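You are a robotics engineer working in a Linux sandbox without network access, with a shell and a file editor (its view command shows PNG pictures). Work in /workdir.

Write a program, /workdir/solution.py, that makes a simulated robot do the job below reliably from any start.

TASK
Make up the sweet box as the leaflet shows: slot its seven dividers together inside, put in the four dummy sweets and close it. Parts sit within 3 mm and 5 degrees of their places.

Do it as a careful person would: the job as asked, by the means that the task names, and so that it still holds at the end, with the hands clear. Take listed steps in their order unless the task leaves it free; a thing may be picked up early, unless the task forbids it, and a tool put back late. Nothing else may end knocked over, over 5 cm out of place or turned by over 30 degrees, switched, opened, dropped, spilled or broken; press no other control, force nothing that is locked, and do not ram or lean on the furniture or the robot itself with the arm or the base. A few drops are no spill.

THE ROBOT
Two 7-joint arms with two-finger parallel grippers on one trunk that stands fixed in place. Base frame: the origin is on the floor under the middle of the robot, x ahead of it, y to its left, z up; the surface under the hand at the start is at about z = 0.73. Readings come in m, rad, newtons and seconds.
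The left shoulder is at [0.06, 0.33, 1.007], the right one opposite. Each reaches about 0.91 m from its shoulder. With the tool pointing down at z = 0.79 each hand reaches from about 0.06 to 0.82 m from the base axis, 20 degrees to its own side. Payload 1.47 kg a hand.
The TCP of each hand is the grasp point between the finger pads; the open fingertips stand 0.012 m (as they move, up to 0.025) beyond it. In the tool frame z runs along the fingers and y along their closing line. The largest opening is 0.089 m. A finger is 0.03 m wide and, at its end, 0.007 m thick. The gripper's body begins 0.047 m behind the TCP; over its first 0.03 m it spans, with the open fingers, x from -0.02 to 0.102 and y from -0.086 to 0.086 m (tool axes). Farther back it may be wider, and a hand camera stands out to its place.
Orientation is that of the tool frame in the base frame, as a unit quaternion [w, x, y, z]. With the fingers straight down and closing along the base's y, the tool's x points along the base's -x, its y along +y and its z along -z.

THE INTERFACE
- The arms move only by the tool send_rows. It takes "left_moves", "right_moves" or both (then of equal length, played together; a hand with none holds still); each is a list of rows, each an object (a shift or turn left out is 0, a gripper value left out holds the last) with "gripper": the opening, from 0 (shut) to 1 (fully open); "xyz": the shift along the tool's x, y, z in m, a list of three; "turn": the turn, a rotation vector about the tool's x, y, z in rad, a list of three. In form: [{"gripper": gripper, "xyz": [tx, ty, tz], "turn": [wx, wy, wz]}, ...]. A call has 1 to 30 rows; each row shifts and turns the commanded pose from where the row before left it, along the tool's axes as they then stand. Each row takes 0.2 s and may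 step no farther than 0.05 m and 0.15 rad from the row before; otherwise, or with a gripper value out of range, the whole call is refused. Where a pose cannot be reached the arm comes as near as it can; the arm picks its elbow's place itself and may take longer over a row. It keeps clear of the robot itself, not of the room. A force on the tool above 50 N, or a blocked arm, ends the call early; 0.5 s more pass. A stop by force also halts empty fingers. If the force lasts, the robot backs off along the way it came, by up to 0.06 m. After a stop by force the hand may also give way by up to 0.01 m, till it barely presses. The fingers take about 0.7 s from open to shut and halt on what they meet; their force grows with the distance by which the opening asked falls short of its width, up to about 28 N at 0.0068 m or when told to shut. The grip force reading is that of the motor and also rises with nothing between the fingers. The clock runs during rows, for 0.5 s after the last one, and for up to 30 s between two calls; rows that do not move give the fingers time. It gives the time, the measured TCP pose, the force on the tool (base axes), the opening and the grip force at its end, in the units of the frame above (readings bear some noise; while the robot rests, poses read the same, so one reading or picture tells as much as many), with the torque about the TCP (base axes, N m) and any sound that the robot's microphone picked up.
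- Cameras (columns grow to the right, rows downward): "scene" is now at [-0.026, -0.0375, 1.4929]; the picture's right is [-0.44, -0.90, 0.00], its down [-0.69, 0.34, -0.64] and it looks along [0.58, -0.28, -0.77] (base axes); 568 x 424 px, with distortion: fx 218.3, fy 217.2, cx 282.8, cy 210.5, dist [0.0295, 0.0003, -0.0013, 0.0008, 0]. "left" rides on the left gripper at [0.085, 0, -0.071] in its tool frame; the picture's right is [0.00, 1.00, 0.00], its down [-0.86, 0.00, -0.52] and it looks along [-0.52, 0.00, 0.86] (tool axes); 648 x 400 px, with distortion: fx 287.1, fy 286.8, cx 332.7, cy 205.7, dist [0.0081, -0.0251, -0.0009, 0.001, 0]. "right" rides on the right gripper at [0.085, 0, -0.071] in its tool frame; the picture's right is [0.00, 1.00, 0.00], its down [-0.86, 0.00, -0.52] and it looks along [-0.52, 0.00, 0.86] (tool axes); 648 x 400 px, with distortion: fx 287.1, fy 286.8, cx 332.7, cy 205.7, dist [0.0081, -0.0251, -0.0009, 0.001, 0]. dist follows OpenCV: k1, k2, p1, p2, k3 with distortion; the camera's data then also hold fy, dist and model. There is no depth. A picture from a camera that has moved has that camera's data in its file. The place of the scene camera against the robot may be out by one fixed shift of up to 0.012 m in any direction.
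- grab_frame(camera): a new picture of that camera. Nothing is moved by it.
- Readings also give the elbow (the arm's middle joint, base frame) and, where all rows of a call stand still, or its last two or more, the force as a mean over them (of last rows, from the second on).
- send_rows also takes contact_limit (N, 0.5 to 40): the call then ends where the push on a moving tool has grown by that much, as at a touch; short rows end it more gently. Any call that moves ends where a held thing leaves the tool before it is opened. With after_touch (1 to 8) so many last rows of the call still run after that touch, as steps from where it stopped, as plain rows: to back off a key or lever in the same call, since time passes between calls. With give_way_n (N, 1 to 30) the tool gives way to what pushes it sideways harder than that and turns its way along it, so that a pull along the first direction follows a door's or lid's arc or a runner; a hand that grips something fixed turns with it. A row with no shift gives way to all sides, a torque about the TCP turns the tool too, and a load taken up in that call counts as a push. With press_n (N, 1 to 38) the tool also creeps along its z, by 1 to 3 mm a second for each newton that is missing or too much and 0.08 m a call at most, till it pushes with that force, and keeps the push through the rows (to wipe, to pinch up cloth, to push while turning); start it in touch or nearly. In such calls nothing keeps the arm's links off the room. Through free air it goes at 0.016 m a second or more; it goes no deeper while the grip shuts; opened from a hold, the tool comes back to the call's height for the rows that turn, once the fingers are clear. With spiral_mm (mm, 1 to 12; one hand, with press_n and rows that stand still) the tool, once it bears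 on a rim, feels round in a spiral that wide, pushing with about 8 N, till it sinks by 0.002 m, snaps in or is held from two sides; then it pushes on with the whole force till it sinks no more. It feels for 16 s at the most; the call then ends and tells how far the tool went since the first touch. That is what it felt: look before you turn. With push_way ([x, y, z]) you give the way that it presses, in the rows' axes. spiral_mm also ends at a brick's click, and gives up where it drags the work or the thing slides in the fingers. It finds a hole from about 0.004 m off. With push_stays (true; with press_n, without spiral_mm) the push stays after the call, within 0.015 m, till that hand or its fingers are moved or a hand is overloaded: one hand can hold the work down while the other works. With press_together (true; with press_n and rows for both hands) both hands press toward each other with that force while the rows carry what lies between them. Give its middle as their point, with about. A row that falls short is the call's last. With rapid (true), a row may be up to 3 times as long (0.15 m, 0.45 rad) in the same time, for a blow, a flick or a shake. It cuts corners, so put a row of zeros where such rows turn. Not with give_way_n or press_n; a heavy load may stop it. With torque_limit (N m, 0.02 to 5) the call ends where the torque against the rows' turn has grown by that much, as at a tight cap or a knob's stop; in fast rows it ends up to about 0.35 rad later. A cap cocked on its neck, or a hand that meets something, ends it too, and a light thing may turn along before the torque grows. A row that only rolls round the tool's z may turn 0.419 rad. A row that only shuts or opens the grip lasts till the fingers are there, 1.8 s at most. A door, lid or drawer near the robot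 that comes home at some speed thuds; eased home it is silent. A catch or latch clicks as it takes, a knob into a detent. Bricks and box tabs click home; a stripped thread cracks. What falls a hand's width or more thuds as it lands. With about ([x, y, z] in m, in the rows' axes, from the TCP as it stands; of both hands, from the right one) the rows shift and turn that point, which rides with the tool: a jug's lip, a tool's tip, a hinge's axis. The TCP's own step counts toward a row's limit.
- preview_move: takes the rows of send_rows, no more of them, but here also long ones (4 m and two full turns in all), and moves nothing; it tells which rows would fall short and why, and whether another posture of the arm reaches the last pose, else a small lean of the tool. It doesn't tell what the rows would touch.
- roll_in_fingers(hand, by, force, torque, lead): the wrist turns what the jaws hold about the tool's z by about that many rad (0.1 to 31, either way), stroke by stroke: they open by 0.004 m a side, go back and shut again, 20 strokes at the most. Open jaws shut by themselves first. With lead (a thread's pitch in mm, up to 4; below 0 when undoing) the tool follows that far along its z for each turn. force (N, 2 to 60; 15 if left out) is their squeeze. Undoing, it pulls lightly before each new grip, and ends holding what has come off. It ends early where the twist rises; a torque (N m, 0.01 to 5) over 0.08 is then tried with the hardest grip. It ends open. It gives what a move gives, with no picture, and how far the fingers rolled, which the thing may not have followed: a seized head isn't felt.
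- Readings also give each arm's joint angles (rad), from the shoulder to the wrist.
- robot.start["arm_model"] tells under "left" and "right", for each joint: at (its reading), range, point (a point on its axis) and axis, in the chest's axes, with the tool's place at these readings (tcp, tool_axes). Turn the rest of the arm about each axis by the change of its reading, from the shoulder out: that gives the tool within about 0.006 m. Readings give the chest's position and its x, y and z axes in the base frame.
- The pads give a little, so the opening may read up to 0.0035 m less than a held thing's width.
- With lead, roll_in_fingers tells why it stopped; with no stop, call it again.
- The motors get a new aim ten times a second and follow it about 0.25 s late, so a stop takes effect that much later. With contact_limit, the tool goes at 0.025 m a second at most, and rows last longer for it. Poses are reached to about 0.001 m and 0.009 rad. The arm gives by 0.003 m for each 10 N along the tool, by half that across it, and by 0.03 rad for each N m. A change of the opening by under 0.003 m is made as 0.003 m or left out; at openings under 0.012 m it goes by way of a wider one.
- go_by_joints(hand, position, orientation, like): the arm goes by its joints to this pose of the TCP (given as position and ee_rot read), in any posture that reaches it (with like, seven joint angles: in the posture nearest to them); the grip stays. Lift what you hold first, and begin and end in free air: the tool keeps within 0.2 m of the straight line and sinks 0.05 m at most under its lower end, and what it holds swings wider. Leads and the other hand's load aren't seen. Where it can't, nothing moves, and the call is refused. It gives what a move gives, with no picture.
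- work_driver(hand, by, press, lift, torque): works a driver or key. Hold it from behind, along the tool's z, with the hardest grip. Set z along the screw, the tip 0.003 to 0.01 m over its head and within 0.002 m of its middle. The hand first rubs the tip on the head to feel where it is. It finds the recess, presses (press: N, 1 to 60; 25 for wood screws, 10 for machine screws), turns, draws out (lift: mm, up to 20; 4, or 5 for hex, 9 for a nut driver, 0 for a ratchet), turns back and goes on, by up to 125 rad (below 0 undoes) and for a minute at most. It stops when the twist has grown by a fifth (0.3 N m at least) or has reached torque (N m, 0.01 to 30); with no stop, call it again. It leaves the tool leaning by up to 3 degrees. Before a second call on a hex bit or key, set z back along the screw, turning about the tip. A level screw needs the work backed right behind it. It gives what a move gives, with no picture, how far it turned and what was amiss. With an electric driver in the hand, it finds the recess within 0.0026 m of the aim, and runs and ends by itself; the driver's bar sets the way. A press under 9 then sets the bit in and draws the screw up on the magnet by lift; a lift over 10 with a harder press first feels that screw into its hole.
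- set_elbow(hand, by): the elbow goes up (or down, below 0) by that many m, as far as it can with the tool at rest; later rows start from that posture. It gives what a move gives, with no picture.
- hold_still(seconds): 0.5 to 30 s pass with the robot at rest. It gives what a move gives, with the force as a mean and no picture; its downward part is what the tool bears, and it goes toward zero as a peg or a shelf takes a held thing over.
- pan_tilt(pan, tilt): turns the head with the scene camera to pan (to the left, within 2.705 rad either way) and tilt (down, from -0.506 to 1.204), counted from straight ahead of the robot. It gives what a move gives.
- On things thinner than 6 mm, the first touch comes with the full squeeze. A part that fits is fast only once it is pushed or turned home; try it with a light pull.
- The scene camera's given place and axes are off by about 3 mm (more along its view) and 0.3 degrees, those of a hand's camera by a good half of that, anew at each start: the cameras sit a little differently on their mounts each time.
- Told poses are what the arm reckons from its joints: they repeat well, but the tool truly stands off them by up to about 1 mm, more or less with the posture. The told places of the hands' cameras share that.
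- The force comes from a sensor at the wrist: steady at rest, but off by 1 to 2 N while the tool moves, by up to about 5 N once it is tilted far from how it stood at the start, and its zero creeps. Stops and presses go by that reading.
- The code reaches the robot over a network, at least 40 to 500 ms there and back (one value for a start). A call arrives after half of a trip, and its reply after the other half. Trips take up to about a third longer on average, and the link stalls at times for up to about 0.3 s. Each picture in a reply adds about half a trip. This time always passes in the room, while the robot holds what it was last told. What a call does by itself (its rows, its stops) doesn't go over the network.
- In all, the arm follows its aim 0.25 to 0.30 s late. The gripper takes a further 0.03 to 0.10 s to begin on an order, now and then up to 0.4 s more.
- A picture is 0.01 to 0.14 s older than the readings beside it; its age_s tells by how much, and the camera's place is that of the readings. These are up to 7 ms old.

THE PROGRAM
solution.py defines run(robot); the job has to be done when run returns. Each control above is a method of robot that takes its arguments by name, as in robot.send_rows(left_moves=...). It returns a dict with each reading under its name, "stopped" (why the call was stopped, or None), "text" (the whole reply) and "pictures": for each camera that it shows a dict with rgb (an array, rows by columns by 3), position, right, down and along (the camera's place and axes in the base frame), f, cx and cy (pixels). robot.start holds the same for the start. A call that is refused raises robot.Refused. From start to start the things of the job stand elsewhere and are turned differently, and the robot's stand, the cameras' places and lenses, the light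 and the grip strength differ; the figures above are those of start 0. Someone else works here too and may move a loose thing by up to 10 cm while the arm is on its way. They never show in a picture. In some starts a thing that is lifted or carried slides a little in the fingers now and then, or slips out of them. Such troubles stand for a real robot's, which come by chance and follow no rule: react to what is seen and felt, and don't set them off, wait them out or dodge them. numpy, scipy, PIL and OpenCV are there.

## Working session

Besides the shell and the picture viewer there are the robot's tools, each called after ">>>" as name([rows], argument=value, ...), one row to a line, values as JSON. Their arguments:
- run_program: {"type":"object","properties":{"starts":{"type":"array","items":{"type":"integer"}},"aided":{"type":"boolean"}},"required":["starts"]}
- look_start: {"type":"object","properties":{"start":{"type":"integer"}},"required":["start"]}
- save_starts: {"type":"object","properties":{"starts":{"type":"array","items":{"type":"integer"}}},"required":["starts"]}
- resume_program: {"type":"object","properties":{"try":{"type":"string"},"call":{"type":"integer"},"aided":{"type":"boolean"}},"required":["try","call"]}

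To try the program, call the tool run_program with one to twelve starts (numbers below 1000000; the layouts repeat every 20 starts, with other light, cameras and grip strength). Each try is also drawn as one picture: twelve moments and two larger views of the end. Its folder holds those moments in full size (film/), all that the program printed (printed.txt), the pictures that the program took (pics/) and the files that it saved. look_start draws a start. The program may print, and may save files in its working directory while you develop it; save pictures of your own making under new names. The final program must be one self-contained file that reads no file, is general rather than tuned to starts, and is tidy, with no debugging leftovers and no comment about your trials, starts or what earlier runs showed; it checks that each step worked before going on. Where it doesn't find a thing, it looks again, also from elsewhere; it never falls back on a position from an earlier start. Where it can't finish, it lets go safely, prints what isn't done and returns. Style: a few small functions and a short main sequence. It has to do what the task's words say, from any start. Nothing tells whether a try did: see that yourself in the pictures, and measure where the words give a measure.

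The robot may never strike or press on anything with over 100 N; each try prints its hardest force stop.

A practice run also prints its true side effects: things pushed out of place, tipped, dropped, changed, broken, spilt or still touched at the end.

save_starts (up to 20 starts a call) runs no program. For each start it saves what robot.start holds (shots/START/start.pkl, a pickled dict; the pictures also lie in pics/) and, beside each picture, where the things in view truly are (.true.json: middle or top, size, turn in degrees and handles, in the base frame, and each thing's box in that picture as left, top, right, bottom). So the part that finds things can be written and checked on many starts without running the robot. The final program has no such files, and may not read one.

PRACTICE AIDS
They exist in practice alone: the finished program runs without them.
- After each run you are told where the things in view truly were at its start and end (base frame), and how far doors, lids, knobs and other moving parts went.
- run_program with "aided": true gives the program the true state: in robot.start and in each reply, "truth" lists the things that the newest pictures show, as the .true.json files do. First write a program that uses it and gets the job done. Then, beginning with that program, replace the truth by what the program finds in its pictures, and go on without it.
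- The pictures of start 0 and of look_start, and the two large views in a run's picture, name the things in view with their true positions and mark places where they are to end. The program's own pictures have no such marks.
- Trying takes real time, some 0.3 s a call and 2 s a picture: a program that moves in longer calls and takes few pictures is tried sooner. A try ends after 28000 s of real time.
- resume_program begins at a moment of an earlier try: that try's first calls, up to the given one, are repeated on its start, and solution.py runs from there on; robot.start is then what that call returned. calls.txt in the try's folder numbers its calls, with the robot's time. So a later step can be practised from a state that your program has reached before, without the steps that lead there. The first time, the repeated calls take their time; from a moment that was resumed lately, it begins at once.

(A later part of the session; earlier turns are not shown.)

View /workdir/runs/002_start8/pics/000_right.png

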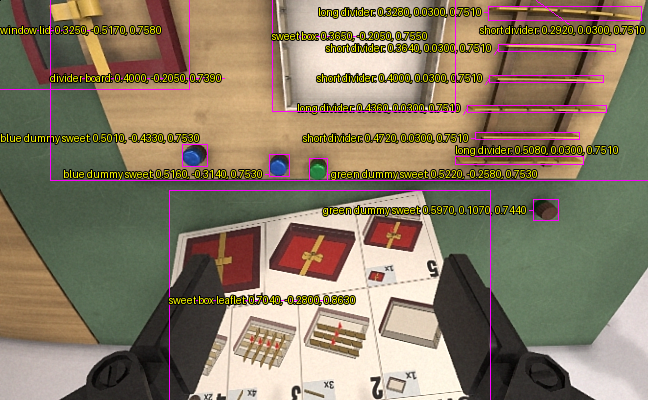

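```bash
mkdir -p /workdir/dev && cd /workdir/dev && cat > base.py <<'EOF'
import numpy as np, cv2, pickle, json
from scipy.spatial.transform import Rotation as Rot

def quat_R(q):
    return Rot.from_quat([q[1], q[2], q[3], q[0]]).as_matrix()
def R_quat(R):
    q = Rot.from_matrix(R).as_quat()
    return [q[3], q[0], q[1], q[2]]
def rot(axis, deg):
    return Rot.from_euler(axis, deg, degrees=True).as_matrix()
DOWN = np.diag([-1.0, 1.0, -1.0])
def down(yaw=0, pitch=0):
    """pitch>0: fingers point forward (away from the camera side)"""
    return rot('z', yaw) @ rot('y', -pitch) @ DOWN
CAM_P = np.array([0.085, 0, -0.071])

class Bot:
    def __init__(s, robot):
        s.r = robot; s.last = robot.start; s.n = 0
    def pose(s, h):
        return np.array(s.last[h + '_position']), quat_R(s.last[h + '_ee_rot'])
    def rows(s, p0, R0, p1, R1, step=0.04, turn=0.12, n=None):
        rv = Rot.from_matrix(R0.T @ R1).as_rotvec()
        n = n or max(1, int(np.ceil(max(np.linalg.norm(p1 - p0) / step, np.linalg.norm(rv) / turn))))
        out = []
        for i in range(n):
            Ri = R0 @ Rot.from_rotvec(rv * i / n).as_matrix()
            out.append({'xyz': (Ri.T @ (p1 - p0) / n).tolist(), 'turn': (rv / n).tolist()})
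        return out
    def send(s, h, rows, **kw):
        for i in range(0, len(rows), 30):
            s.last = s.r.send_rows(**{h + '_moves': rows[i:i + 30]}, **kw)
            if s.last['stopped']:
                print('stopped:', s.last['stopped']); break
        return s.last
    def move(s, h, p, R=None, grip=None, step=0.04, **kw):
        p0, R0 = s.pose(h)
        R = R0 if R is None else R
        p = np.array(p, float)
        rows = s.rows(p0, R0, p, R, step)
        if grip is not None: rows[0]['gripper'] = grip
        s.send(h, rows, **kw)
        p1, R1 = s.pose(h)
        print(h, 'move', np.round(p, 4), 'err mm', np.round((p1 - p) * 1e3, 1), 'deg', np.round(np.degrees(Rot.from_matrix(R1 @ R.T).as_rotvec()), 2), 'F', s.last[h + '_ft_force'], 'w', s.last[h+'_gripper_width'], 't', s.last['clock'], list(s.last['pictures']) if s.last.get('pictures') else None)
        return s.last
    def grip(s, h, g):
        s.send(h, [{'gripper': g}])
        print(h, 'grip', g, 'w', s.last[h + '_gripper_width'], 'f', s.last[h + '_grip_force'])
    def snap(s, cam, name):
        r = s.r.grab_frame(camera=cam)
        pic = r['pictures'][cam]
        d = dict(pic=pic, truth=r.get('truth'), read={k: v for k, v in s.last.items() if k not in ('pictures', 'truth')})
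        pickle.dump(d, open(name + '.pkl', 'wb'))
        return pic
    def cam_at(s, h, c, R):
        return s.move(h, np.array(c) - R @ CAM_P, R)

def things(truth, name):
    if isinstance(truth, dict): truth = truth['things']
    return [t for t in truth if name in t['name']]
EOF
cat > ex1.py <<'EOF'
def run(robot):
    b = Bot(robot)
    tr = robot.start['truth']
    print(type(tr), str(tr)[:600])
    box = np.array(things(tr, 'sweet box')[0]['centre'])
    for t in things(tr, 'sweet box'):
        if t['name'] == 'sweet box': box = np.array(t['centre'])
        else: leaf = np.array(t['centre'])
    lid = np.array(things(tr, 'lid')[0]['centre'])
    b.move('left', [0.35, 0.33, 1.0], down())
    r = b.cam_at('right', [leaf[0] - 0.30, leaf[1], 1.02], down(0, 35))
    print(r['text'])
    print(r.keys())
    g = robot.grab_frame(camera='right'); print(g.keys(), g['text'])
    b.snap('right', 'leaf_all')
    b.cam_at('right', [leaf[0] - 0.19, leaf[1] - 0.14, 1.0], down(0, 20))
    b.snap('right', 'leaf_4')
    b.cam_at('right', [leaf[0] - 0.19, leaf[1] + 0.0, 1.0], down(0, 20))
    b.snap('right', 'leaf_23')
    b.move('right', [box[0], box[1], 0.95], down())
    b.cam_at('right', [box[0], box[1], 0.93], down(0, -31))
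    b.snap('right', 'box_top')
    b.move('right', [box[0], box[1], 0.80], down())
    b.snap('right', 'box_near')
    b.move('right', [box[0], box[1] + 0.03, 0.80], down(90))
    b.snap('right', 'box_side')
    b.move('right', [box[0], box[1] + 0.235, 0.81], down(90))
    b.snap('right', 'rack_side')
    b.move('right', [box[0] - 0.05, box[1] + 0.235, 0.81], down(0, 20))
    b.snap('right', 'rack_front')
    b.move('right', [box[0] + 0.08, box[1] - 0.06, 0.81], down(0, 20))
    b.snap('right', 'sweets')
    b.move('right', [lid[0], lid[1], 0.83], down(0, 0))
    b.snap('right', 'lid')
    b.move('right', [lid[0], lid[1], 0.82], down(90, 25))
    b.snap('right', 'lid2')
EOF
cat base.py ex1.py > ../solution.py
```

```text
(no output)
```

>>> run_program(starts=[8], aided=true)

```text
start 8: the program ran to its end; ended at 28 s after 25 calls; force stops 0; side effects: none; picture: runs/003_start8/film.png
truly, at the start (base frame, m): long divider middle [0.328, 0.03, 0.751], turned -90.0 degrees; long divider middle [0.436, 0.03, 0.751], turned -90.0 degrees; long divider middle [0.508, 0.03, 0.751], turned -90.0 degrees; short divider middle [0.292, 0.03, 0.751], turned -90.0 degrees; short divider middle [0.364, 0.03, 0.751], turned -90.0 degrees; short divider middle [0.4, 0.03, 0.751], turned -90.0 degrees; short divider middle [0.472, 0.03, 0.751], turned -90.0 degrees; green dummy sweet middle [0.597, 0.107, 0.744], turned 135.0 degrees; blue dummy sweet middle [0.501, -0.433, 0.753], turned 53.0 degrees; green dummy sweet middle [0.522, -0.258, 0.753], turned -36.0 degrees; blue dummy sweet middle [0.516, -0.314, 0.753], turned 11.0 degrees; window lid middle [0.325, -0.517, 0.758], turned 93.0 degrees; sweet box middle [0.365, -0.205, 0.755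], turned -90.0 degrees; divider board middle [0.4, -0.205, 0.739], turned -90.0 degrees; sweet box leaflet middle [0.704, -0.28, 0.863], turned -78.0 degrees
truly, at the end (base frame, m): long divider middle [0.328, 0.03, 0.751], turned -90.0 degrees; long divider middle [0.436, 0.03, 0.751], turned -90.0 degrees; long divider middle [0.508, 0.03, 0.751], turned -90.0 degrees; short divider middle [0.292, 0.03, 0.751], turned -90.0 degrees; short divider middle [0.364, 0.03, 0.751], turned -90.0 degrees; short divider middle [0.4, 0.03, 0.751], turned -90.0 degrees; short divider middle [0.472, 0.03, 0.751], turned -90.0 degrees; green dummy sweet middle [0.597, 0.107, 0.744], turned 135.0 degrees; blue dummy sweet middle [0.501, -0.433, 0.753], turned 53.0 degrees; green dummy sweet middle [0.522, -0.258, 0.753], turned -36.0 degrees; blue dummy sweet middle [0.516, -0.314, 0.753], turned 11.0 degrees; window lid middle [0.325, -0.517, 0.758], turned 93.0 degrees; sweet box middle [0.365, -0.205, 0.755], turned -90.0 degrees; divider board middle [0.4, -0.205, 0.739], turned -90.0 degrees; sweet box leaflet middle [0.704, -0.28, 0.863], turned -78.0 degrees
eft_joint angles: [0.496, -0.712, -0.389, 2.508, -0.258, 1.316, -2.88]
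left_elbow: [-0.067, 0.4209, 1.2611]
right_position: [0.5146, -0.2802, 1.0105]
right_ee_rot: [0.299, -0.001, 0.954, 0.0]
right_ft_force: [-0.2, 0.2, -0.1]
right_torque: [-0.04, -0.04, -0.03]
right_gripper_width: 0.0888
right_grip_force: 0.0
right_joint angles: [1.368, -0.941, -1.014, 2.468, -1.285, 0.988, -2.143]
right_elbow: [0.0591, -0.5548, 1.2021]
right joints allow a turn about the tool's z of: [6.283, -0.873]
chest position: [-0.0, -0.0003, 1.007]
chest axes: [[1.0, -0.0001, 0.0], [0.0001, 1.0, 0.0001], [0.0, -0.0001, 1.0]]
head pan, tilt: [-0.407, 1.028]
dict_keys(['stopped', 'text', 'clock', 'left_position', 'left_ee_rot', 'left_ft_force', 'left_torque', 'left_gripper_width', 'left_grip_force', 'left_joint angles', 'left_elbow', 'right_position', 'right_ee_rot', 'right_ft_force', 'right_torque', 'right_gripper_width', 'right_grip_force', 'right_joint angles', 'right_elbow', "right joints allow a turn about the tool's z of", 'chest position', 'chest axes', 'head pan, tilt', 'truth', 'pictures'])
dict_keys(['stopped', 'text', 'taken', 'truth', 'pictures']) taken
right move [ 0.6182 -0.42    0.9624] err mm [-0.4 -0.1 -0.2] deg [ 0.02 -0.15 -0.11] F [0.0, 0.3, 0.2] w 0.0888 t 6.2 None
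right move [ 0.6182 -0.28    0.9624] err mm [-0.4  0.4  0.4] deg [-0.11 -0.15 -0.02] F [-0.2, 0.1, -0.1] w 0.0888 t 7.8 None
right move [ 0.365 -0.205  0.95 ] err mm [-0.4 -0.7  1.1] deg [ 0.   -0.11  0.34] F [-0.2, 0.3, 0.5] w 0.0888 t 9.9 None
right move [ 0.4013 -0.205   0.8254] err mm [ 0.1  1.2 -0.8] deg [ 0.3   0.43 -0.2 ] F [0.1, 0.3, -0.1] w 0.0888 t 11.4 None
right move [ 0.365 -0.205  0.8  ] err mm [-0.5 -0.6 -0.2] deg [-0.34 -0.23 -0.23] F [-0.3, 0.0, 0.1] w 0.0888 t 13.1 None
right move [ 0.365 -0.175  0.8  ] err mm [-0.4 -4.9 -1.3] deg [  0.41   0.24 -13.4 ] F [-0.2, 0.2, -0.1] w 0.0888 t 16.5 None
right move [0.365 0.03  0.81 ] err mm [ 0.7  0.9 -1.2] deg [-0.24  0.24 -0.08] F [0.1, 0.0, -0.1] w 0.0888 t 18.4 None
right move [0.315 0.03  0.81 ] err mm [-0.7 -0.8 -0.4] deg [-0.25 -0.28  0.07] F [0.2, 0.3, 0.2] w 0.0888 t 21.9 None
right move [ 0.445 -0.265  0.81 ] err mm [ 0.3 -0.7 -1.1] deg [ 0.15  0.19 -0.21] F [-0.5, 0.1, -0.5] w 0.0888 t 24.3 None
right move [ 0.325 -0.517  0.83 ] err mm [-0.1 -0.1  0.1] deg [0.11 0.   0.23] F [0.5, 0.1, -0.3] w 0.0888 t 26.5 None
right move [ 0.325 -0.517  0.82 ] err mm [1.2 1.9 9.6] deg [-16.13  16.21 -73.14] F [-0.1, 0.4, -0.1] w 0.0888 t 27.8 None
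```

```bash
cd /workdir; ls -R runs/003_start8 | head -70; head -c 2500 runs/003_start8/printed.txt; cat runs/003_start8/calls.txt | cut -c1-200 | head -30
```

```text
runs/003_start8:
box_near.pkl
box_side.pkl
box_top.pkl
calls.txt
film
film.png
leaf_23.pkl
leaf_4.pkl
leaf_all.pkl
lid.pkl
lid2.pkl
pics
printed.txt
rack_front.pkl
rack_side.pkl
solution.py
sweets.pkl

runs/003_start8/film:
00_0s.png
01_6s.png
02_6s.png
03_11s.png
04_11s.png
05_17s.png
06_17s.png
07_22s.png
08_22s.png
09_28s.png
10_28s.png
11_28s.png

runs/003_start8/pics:
000_left.json
000_left.png
000_right.json
000_right.png
000_scene.json
000_scene.png
003_right.json
003_right.png
004_right.json
004_right.png
007_right.json
007_right.png
009_right.json
009_right.png
013_right.json
013_right.png
015_right.json
015_right.png
018_right.json
018_right.png
020_right.json
020_right.png
023_right.json
023_right.png
025_right.json
025_right.png
027_right.json
027_right.png
030_right.json
030_right.png
<class 'list'> [{'name': 'long divider', 'centre': [0.328, 0.03, 0.751], 'size': [0.175, 0.002, 0.024], 'yaw': -90.0, 'tilt': 0, 'foot_top_z': [0.739, 0.763]}, {'name': 'long divider', 'centre': [0.436, 0.03, 0.751], 'size': [0.175, 0.002, 0.024], 'yaw': -90.0, 'tilt': 0, 'foot_top_z': [0.739, 0.763]}, {'name': 'long divider', 'centre': [0.508, 0.03, 0.751], 'size': [0.175, 0.002, 0.024], 'yaw': -90.0, 'tilt': 0, 'foot_top_z': [0.739, 0.763]}, {'name': 'short divider', 'centre': [0.292, 0.03, 0.751], 'size': [0.132, 0.002, 0.024], 'yaw': -90.0, 'tilt': 0, 'foot_top_z': [0.739, 0.763]}, {'name': 'short divide
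left move [0.35 0.33 1.  ] err mm [ 0.2 -0.3 -0.2] deg [0. 0. 0.] F [0.0, -0.2, -0.1] w 0.0888 t 2.6 None
right move [ 0.5144 -0.28    1.0106] err mm [ 0.2 -0.2 -0.1] deg [-0.03  0.2   0.11] F [-0.2, 0.2, -0.1] w 0.0888 t 4.4 None
clock: 4.4
left_position: [0.3503, 0.3296, 0.9998]
left_ee_rot: [0.0, 0.0, 1.0, 0.0]
left_ft_force: [0.2, -0.1, 0.1]
left_torque: [0.01, 0.02, 0.0]
left_gripper_width: 0.0888
left_grip_force: 0.1
left_joint angles: [0.496, -0.712, -0.389, 2.508, -0.258, 1.316, -2.88]
left_elbow: [-0.067, 0.4209, 1.2611]
right_position: [0.5146, -0.2802, 1.0105]
right_ee_rot: [0.299, -0.001, 0.954, 0.0]
right_ft_force: [-0.2, 0.2, -0.1]
right_torque: [-0.04, -0.04, -0.03]
right_gripper_width: 0.0888
right_grip_force: 0.0
right_joint angles: [1.368, -0.941, -1.014, 2.468, -1.285, 0.988, -2.143]
right_elbow: [0.0591, -0.5548, 1.2021]
right joints allow a turn about the tool's z of: [6.283, -0.873]
chest position: [-0.0, -0.0003, 1.007]
chest axes: [[1.0, -0.0001, 0.0], [0.0001, 1.0, 0.0001], [0.0, -0.0001, 1.0]]
head pan, tilt: [-0.407, 1.028]
dict_keys(['stopped', 'text', 'clock', 'left_position', 'left_ee_rot', 'left_ft_force', 'left_torque', 'left_gripper_width', 'left_grip_force', 'left_joint angles', 'left_elbow', 'right_position', 'right_ee_rot', 'right_ft_force', 'right_torque', 'right_gripper_width', 'right_grip_force', 'right_joint angles', 'right_elbow', "right joints allow a turn about the tool's z of", 'chest position', 'chest axes', 'head pan, tilt', 'truth', 'pictures'])
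dict_keys(['stopped', 'text', 'taken', 'truth', 'pictures']) taken
right move [ 0.6182 -0.42    0.9624] err mm [-0.4 -0.1 -0.2] deg [ 0.02 -0.15 -0.11] F [0.0, 0.3, 0.2] w 0.0888 t 6.2 None
right move [ 0.6182 -0.28    0.9624] err mm [-0.4  0.4  0.4] deg [-0.11 -0.15 -0.02] F [-0.2, 0.1, -0.1] w 0.0888 t 7.8 None
right move [ 0.365 -0.205  0.95 ] err mm [-0.4 -0.7 1 2.6 s send_rows
2 4.4 s send_rows
3 4.5 s grab_frame
4 4.5 s grab_frame
5 6.2 s send_rows
6 6.2 s grab_frame
7 7.8 s send_rows
8 7.8 s grab_frame
9 9.9 s send_rows
10 11.4 s send_rows
11 11.5 s grab_frame
12 13.1 s send_rows
13 13.2 s grab_frame
14 16.5 s send_rows
15 16.6 s grab_frame
16 18.4 s send_rows
17 18.4 s grab_frame
18 21.9 s send_rows
19 21.9 s grab_frame
20 24.3 s send_rows
21 24.4 s grab_frame
22 26.5 s send_rows
23 26.6 s grab_frame
24 27.8 s send_rows
25 27.9 s grab_frame
```

```bash
cd /workdir; cat > dev/mont.py <<'EOF'
import sys, pickle
from PIL import Image
import numpy as np
def load(f):
    if f.endswith('.pkl'): return Image.fromarray(pickle.load(open(f,'rb'))['pic']['rgb'])
    return Image.open(f).convert('RGB')
out=sys.argv[1]; cols=int(sys.argv[2]); sc=float(sys.argv[3]); rot=int(sys.argv[4]); fs=sys.argv[5:]
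ims=[load(f).rotate(rot) for f in fs]
ims=[i.resize((int(i.width*sc),int(i.height*sc)),Image.LANCZOS) for i in ims]
w=max(i.width for i in ims);h=max(i.height for i in ims)
W=Image.new('RGB',(w*cols,h*((len(ims)+cols-1)//cols)))
for k,i in enumerate(ims): W.paste(i,((k%cols)*w,(k//cols)*h))
W.save('/workdir/view/'+out+'.png')
EOF
cd runs/003_start8; python3 ../../dev/mont.py a 2 1.4 180 leaf_all.pkl leaf_4.pkl leaf_23.pkl box_top.pkl; python3 ../../dev/mont.py b 2 1.4 180 box_near.pkl box_side.pkl rack_side.pkl rack_front.pkl sweets.pkl lid.pkl
```

```text
(no output)
```

View /workdir/view/a.png

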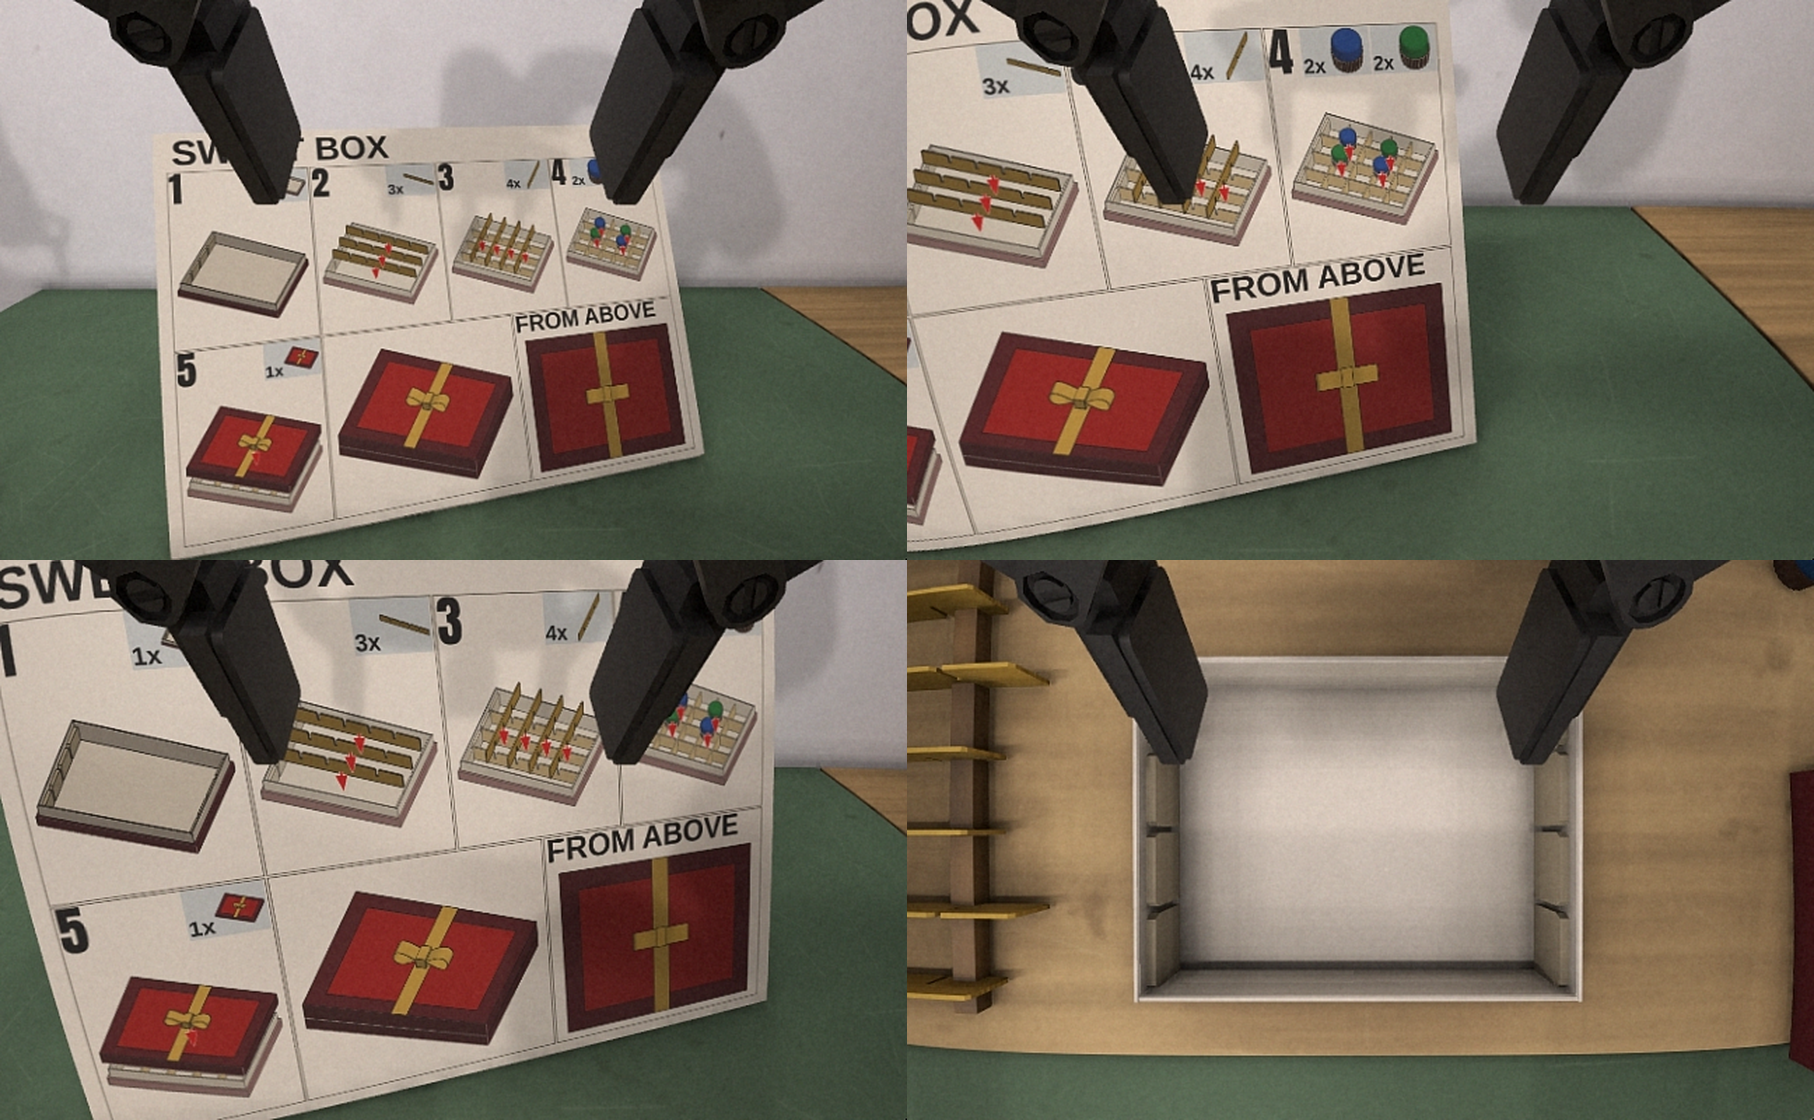

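View /workdir/view/b.png

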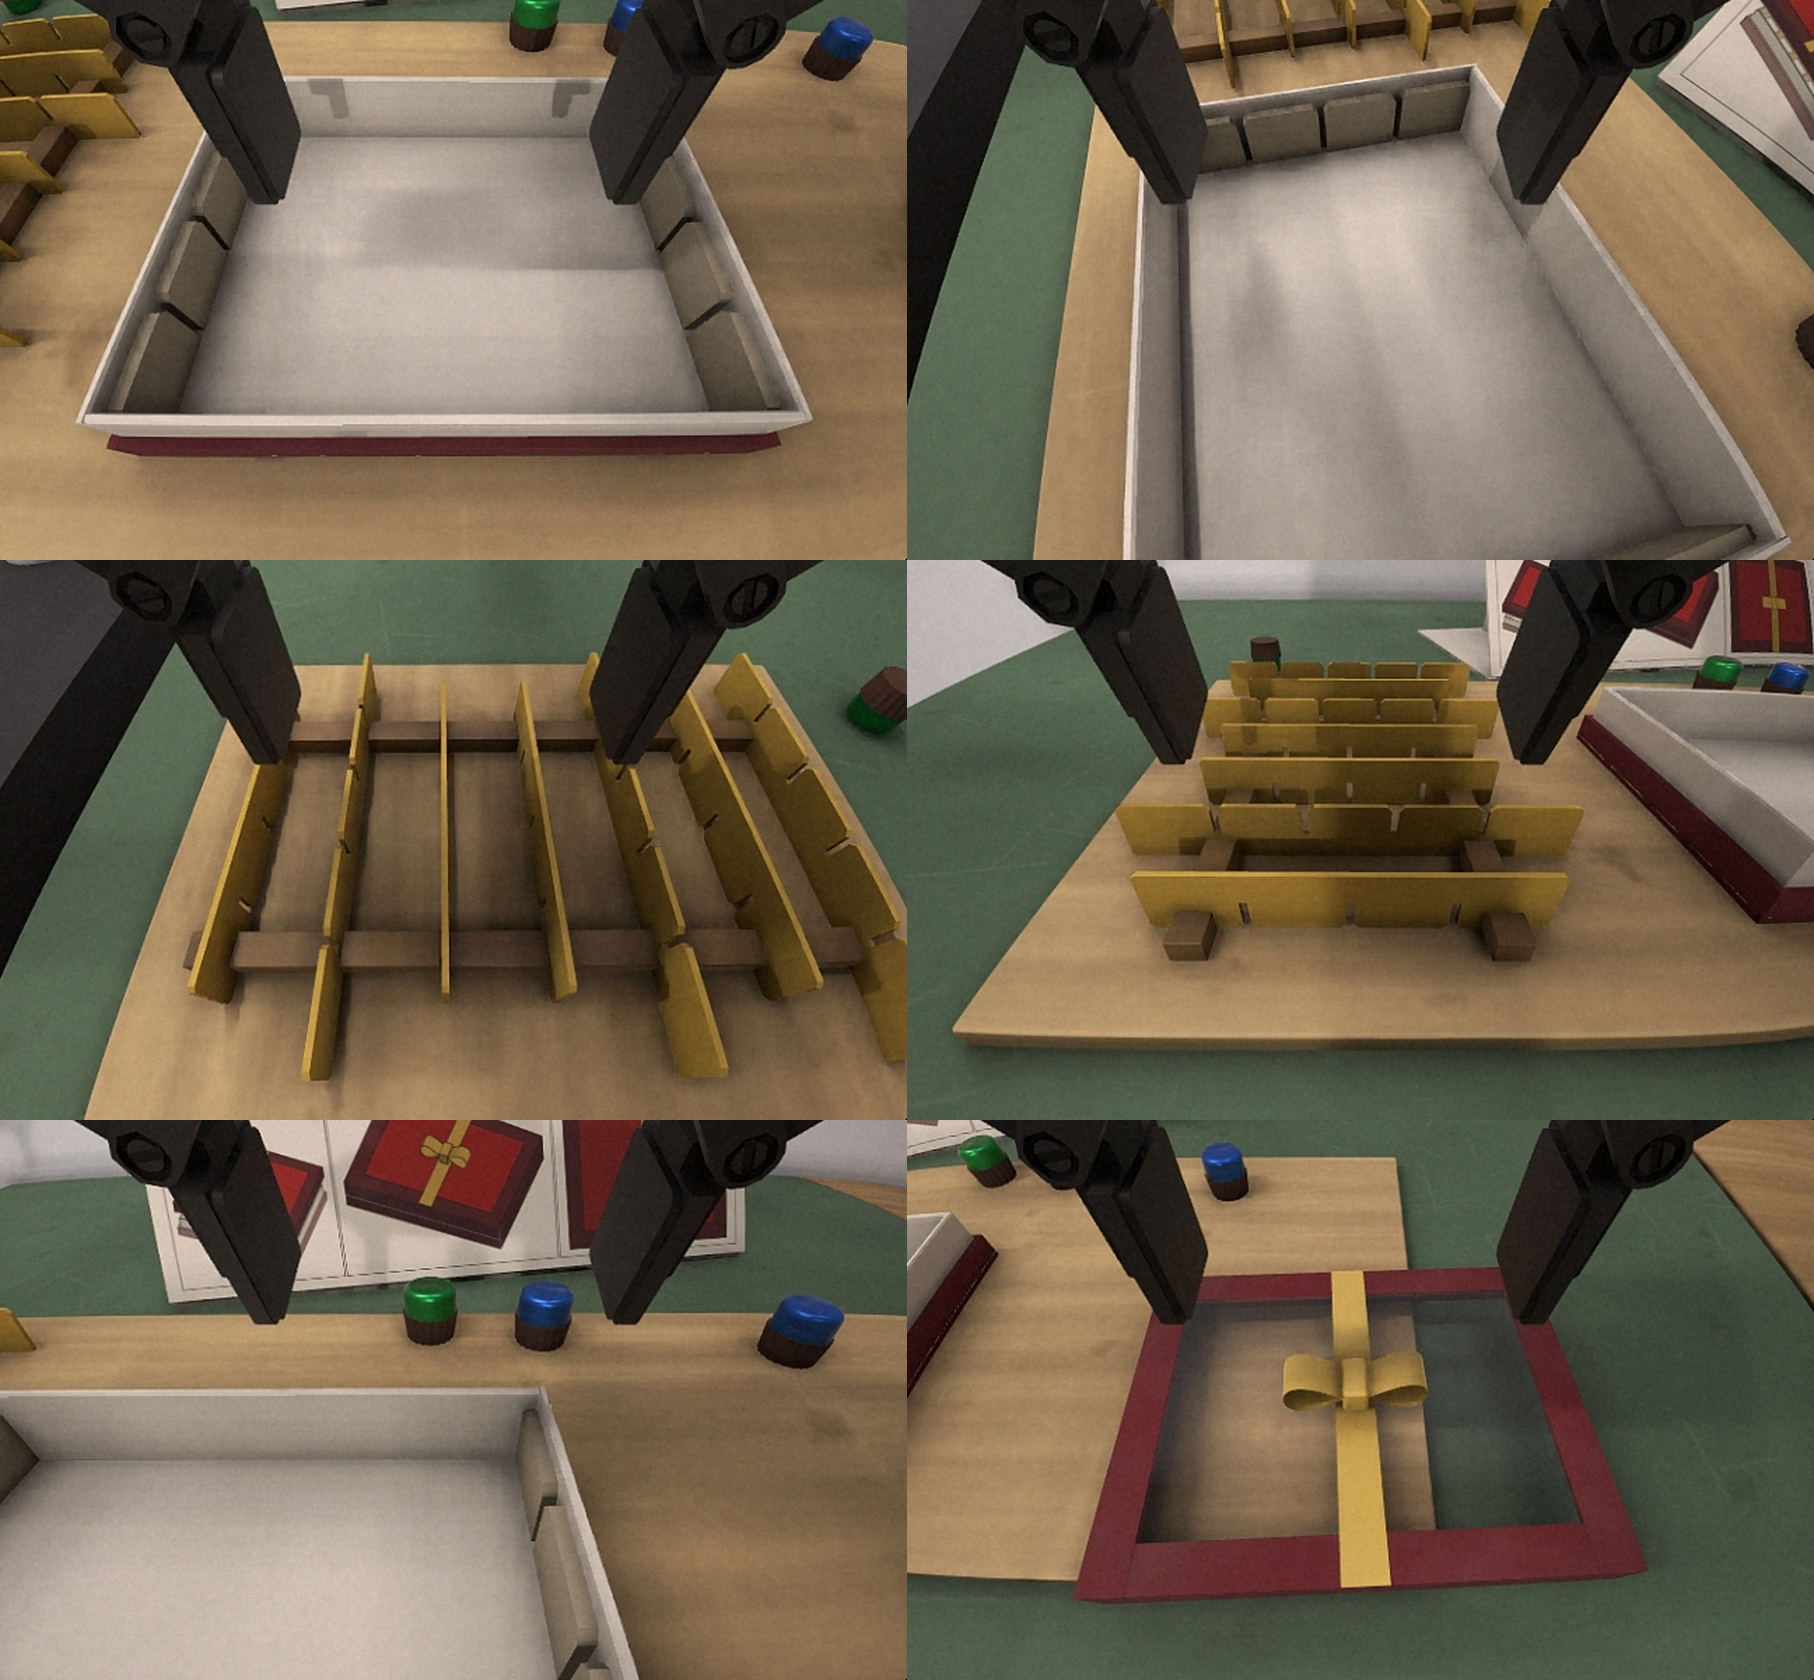

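```bash
cd /workdir/runs/003_start8; python3 -c "
import pickle
from PIL import Image
def L(n): return Image.fromarray(pickle.load(open(n+'.pkl','rb'))['pic']['rgb']).rotate(180)
W=Image.new('RGB',(1600,800))
W.paste(L('leaf_4').crop((265,65,395,195)).resize((800,800),Image.BICUBIC),(0,0))
W.paste(L('rack_front').crop((140,150,320,300)).resize((800,667),Image.BICUBIC),(800,0))
W.save('/workdir/view/a.png')
"
```

```text
(no output)
```

View /workdir/view/a.png

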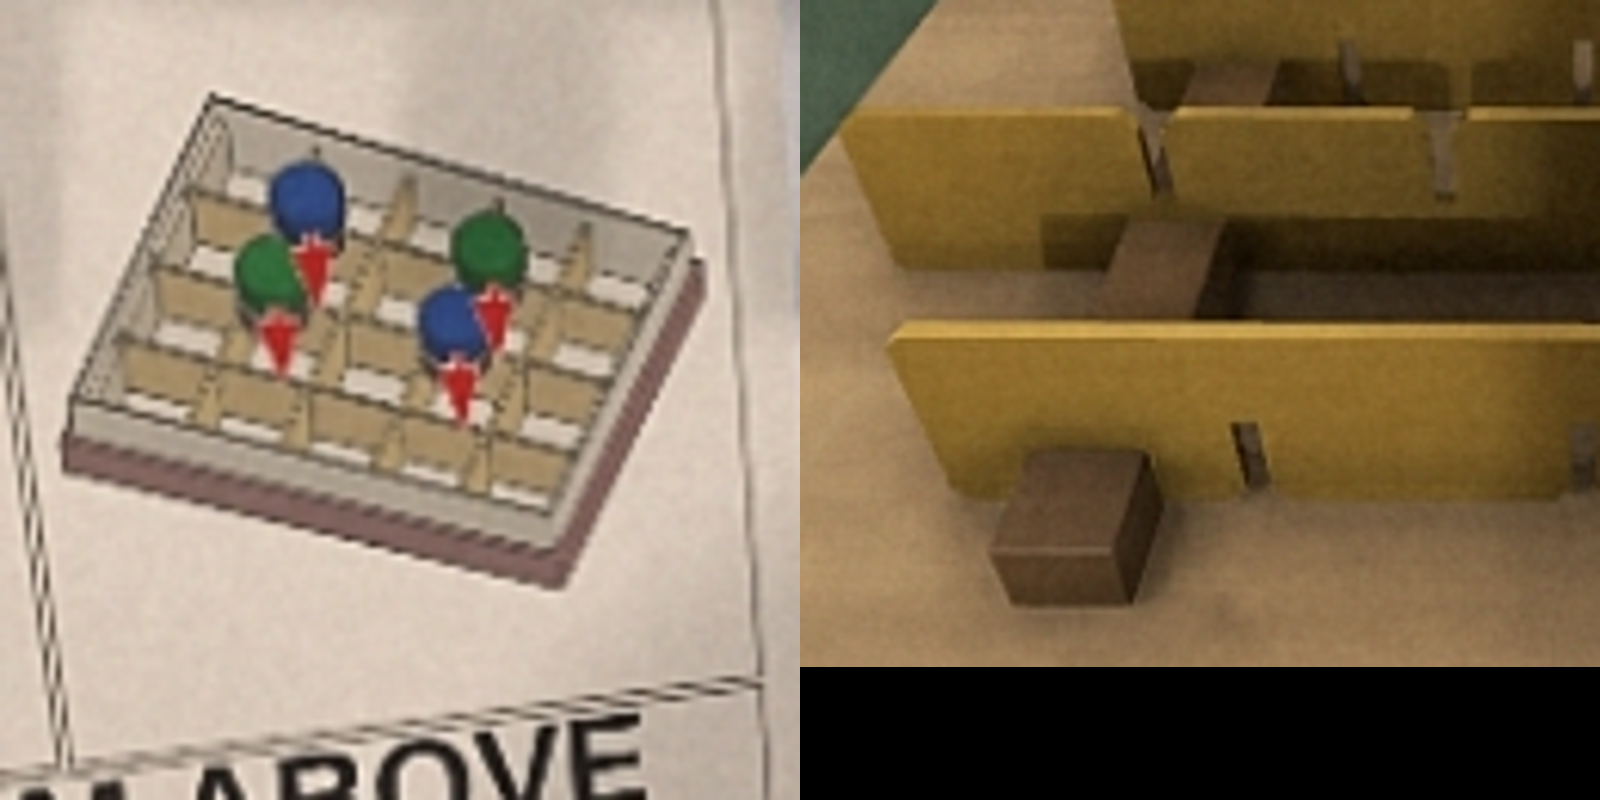

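```bash
cd /workdir/dev; cat > geo.py <<'EOF'
import numpy as np, cv2, pickle
def loadp(f): return pickle.load(open(f,'rb'))
def project(pic, P):
    P=np.asarray(P,float)
    d=P-np.asarray(pic['position'])
    z=d@np.asarray(pic['along']); x=d@np.asarray(pic['right'])/z; y=d@np.asarray(pic['down'])/z
    k1,k2,p1,p2,k3=pic['dist']; r2=x*x+y*y
    k=1+r2*(k1+r2*(k2+r2*k3))
    xd=x*k+2*p1*x*y+p2*(r2+2*x*x); yd=y*k+p1*(r2+2*y*y)+2*p2*x*y
    uv=np.stack([pic['f']*xd+pic['cx'],pic['fy']*yd+pic['cy']],-1)
    uv[(z<0.01)|(r2>2.6)]=-1e4
    return uv
def rectify(pic,o,u,v,w,h,res,interp=cv2.INTER_CUBIC):
    a=(np.arange(int(w/res))+.5)*res-w/2; b=(np.arange(int(h/res))+.5)*res-h/2
    P=np.asarray(o)+a[None,:,None]*np.asarray(u)+b[:,None,None]*np.asarray(v)
    uv=project(pic,P).astype(np.float32)
    return cv2.remap(pic['rgb'],uv[...,0],uv[...,1],interp)
def grid(im,w,h,res,step=0.01):
    im=im.copy()
    for k in range(-40,41):
        x=int(round((k*step+w/2)/res)); y=int(round((k*step+h/2)/res))
        if 0<=x<im.shape[1]:
            im[:12,x]=(0,255,255); im[::6,x]=(0,255,255); cv2.putText(im,str(int(round(k*step*1000))),(x+2,22),0,0.35,(0,255,255))
        if 0<=y<im.shape[0]:
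            im[y,:12]=(0,255,255); im[y,::6]=(0,255,255); cv2.putText(im,str(int(round(k*step*1000))),(12,y),0,0.35,(0,255,255))
    return im
def save(name,im): cv2.imwrite('/workdir/view/'+name+'.png',im[...,::-1])
EOF
python3 -c "
from geo import *
D='/workdir/runs/003_start8/'
res=0.00014
p=loadp(D+'rack_front.pkl')['pic']
a=grid(rectify(p,[0.291,0.03,0.751],[0,-1,0],[0,0,-1],0.2,0.036,res),0.2,0.036,res)
b=grid(rectify(p,[0.327,0.03,0.751],[0,-1,0],[0,0,-1],0.2,0.036,res),0.2,0.036,res)
p=loadp(D+'box_side.pkl')['pic']
c=grid(rectify(p,[0.365,-0.205+0.084,0.755],[1,0,0],[0,0,-1],0.2,0.044,res),0.2,0.044,res)
p=loadp(D+'box_near.pkl')['pic']
d=grid(rectify(p,[0.365,-0.205+0.084,0.755],[1,0,0],[0,0,-1],0.2,0.044,res),0.2,0.044,res)
save('a',np.vstack([a,b,c,d]))
"
```

```text
(no output)
```

View /workdir/view/a.png

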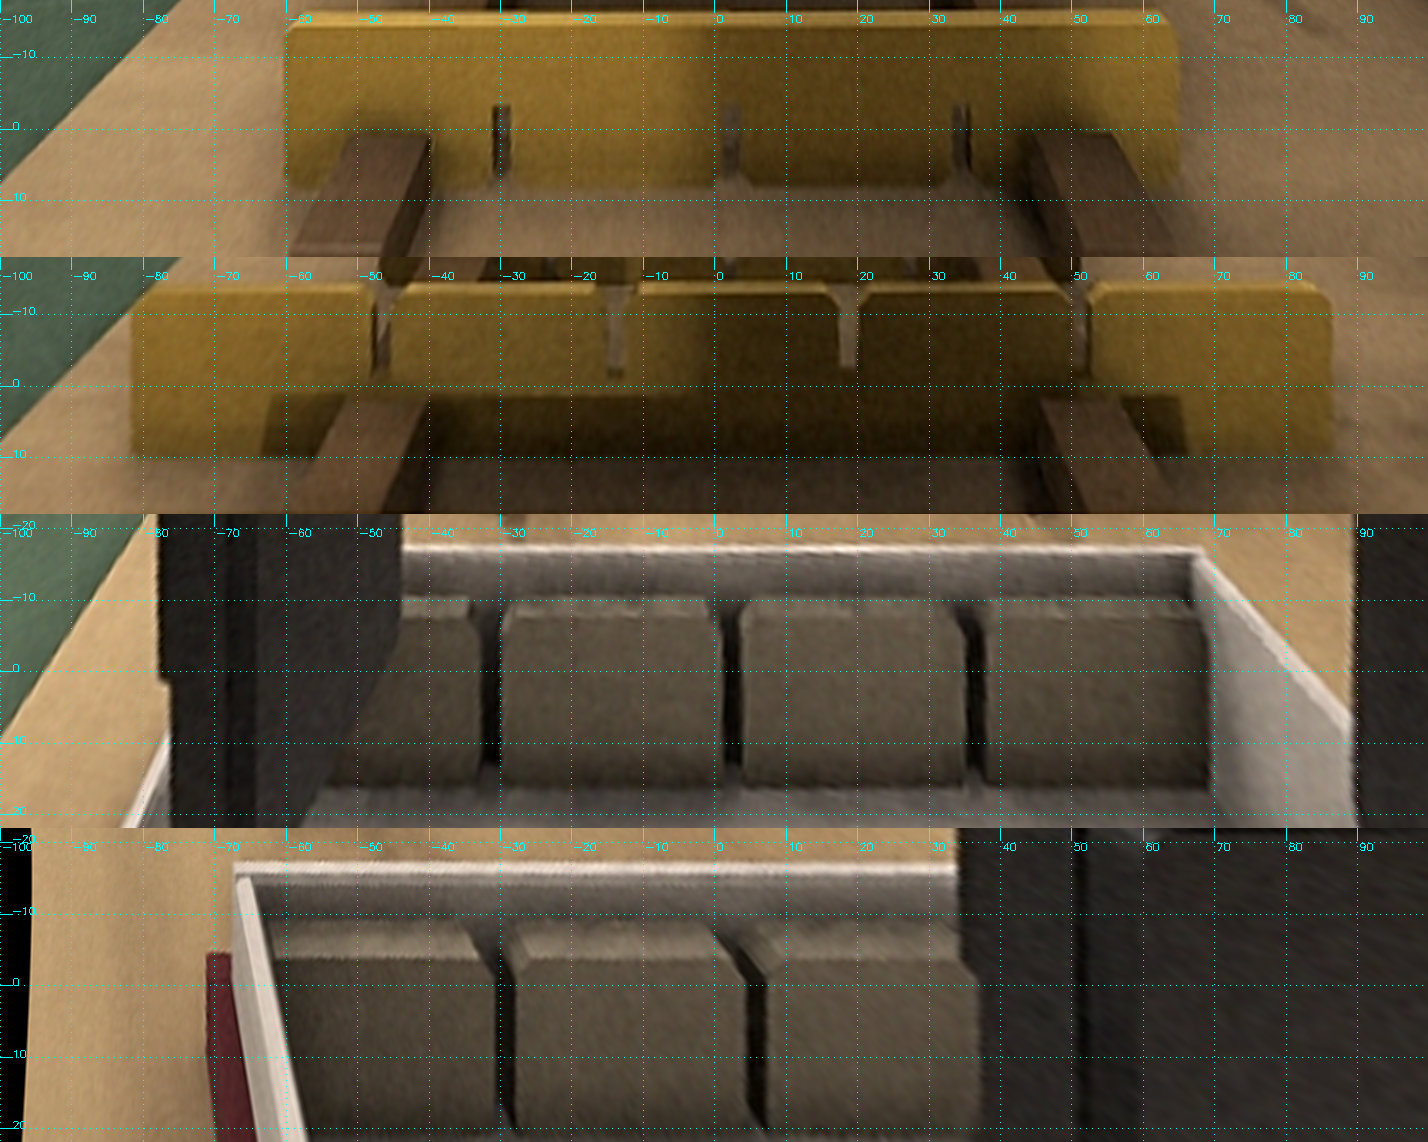

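>>> save_starts(starts=[20,21,22,23,24,25,26,27,28,29,30,31,32,33,34,35,36,37,38,39])

```text
shots/20: start.pkl, pics/000_scene.true.json, pics/000_right.true.json, pics/000_left.true.json
shots/21: start.pkl, pics/000_scene.true.json, pics/000_right.true.json, pics/000_left.true.json
shots/22: start.pkl, pics/000_scene.true.json, pics/000_right.true.json, pics/000_left.true.json
shots/23: start.pkl, pics/000_scene.true.json, pics/000_right.true.json, pics/000_left.true.json
shots/24: start.pkl, pics/000_scene.true.json, pics/000_right.true.json, pics/000_left.true.json
shots/25: start.pkl, pics/000_scene.true.json, pics/000_right.true.json, pics/000_left.true.json
shots/26: start.pkl, pics/000_scene.true.json, pics/000_right.true.json, pics/000_left.true.json
shots/27: start.pkl, pics/000_scene.true.json, pics/000_right.true.json, pics/000_left.true.json
shots/28: start.pkl, pics/000_scene.true.json, pics/000_right.true.json, pics/000_left.true.json
shots/29: start.pkl, pics/000_scene.true.json, pics/000_right.true.json, pics/000_left.true.json
shots/30: start.pkl, pics/000_scene.true.json, pics/000_right.true.json, pics/000_left.true.json
shots/31: start.pkl, pics/000_scene.true.json, pics/000_right.true.json, pics/000_left.true.json
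shots/32: start.pkl, pics/000_scene.true.json, pics/000_right.true.json, pics/000_left.true.json
shots/33: start.pkl, pics/000_scene.true.json, pics/000_right.true.json, pics/000_left.true.json
shots/34: start.pkl, pics/000_scene.true.json, pics/000_right.true.json, pics/000_left.true.json
shots/35: start.pkl, pics/000_scene.true.json, pics/000_right.true.json, pics/000_left.true.json
shots/36: start.pkl, pics/000_scene.true.json, pics/000_right.true.json, pics/000_left.true.json
shots/37: start.pkl, pics/000_scene.true.json, pics/000_right.true.json, pics/000_left.true.json
shots/38: start.pkl, pics/000_scene.true.json, pics/000_right.true.json, pics/000_left.true.json
shots/39: start.pkl, pics/000_scene.true.json, pics/000_right.true.json, pics/000_left.true.json
```

```bash
cd /workdir/dev; cat > ex2.py <<'EOF'
def run(robot):
    b = Bot(robot)
    tr = robot.start['truth']
    leaf = None
    for t in things(tr, 'sweet box'):
        if t['name'] == 'sweet box': box = np.array(t['centre'])
        else: leaf = np.array(t['centre'])
    if leaf is None: leaf = box + [0.33, 0, 0]
    b.move('left', [0.35, 0.33, 1.0], down())
    b.cam_at('right', [leaf[0] - 0.25, leaf[1] - 0.14, 1.02], down(0, 20))
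    b.snap('right', 'leaf_4')
    for h, s in (('right', -1), ('left', 1)):
        b.move(h, [box[0], box[1], 0.93], down())
        b.snap(h, h + '_0')
        b.move(h, [box[0] + 0.02, box[1], 0.83], down(0, -25))
        b.snap(h, h + '_1')
        b.move(h, [box[0] + 0.0, box[1], 0.81], down())
        b.snap(h, h + '_2')
        b.move(h, [box[0], box[1], 0.83], down(s * 90))
        b.snap(h, h + '_3')
        b.move(h, [box[0], box[1], 0.83], down(s * 175))
        b.snap(h, h + '_4')
        b.move(h, [box[0], box[1], 0.83], down(s * 90))
        b.move(h, [box[0] + 0.02, box[1], 0.83], down())
        for g in (0.6, 0.25, 0.0, 1.0):
            b.grip(h, g)
            b.snap(h, h + '_g%d' % (g * 100))
        b.move(h, [0.35, s * 0.4, 1.0], down())
EOF
cat base.py ex2.py > ../solution.py
```

```text
(no output)
```

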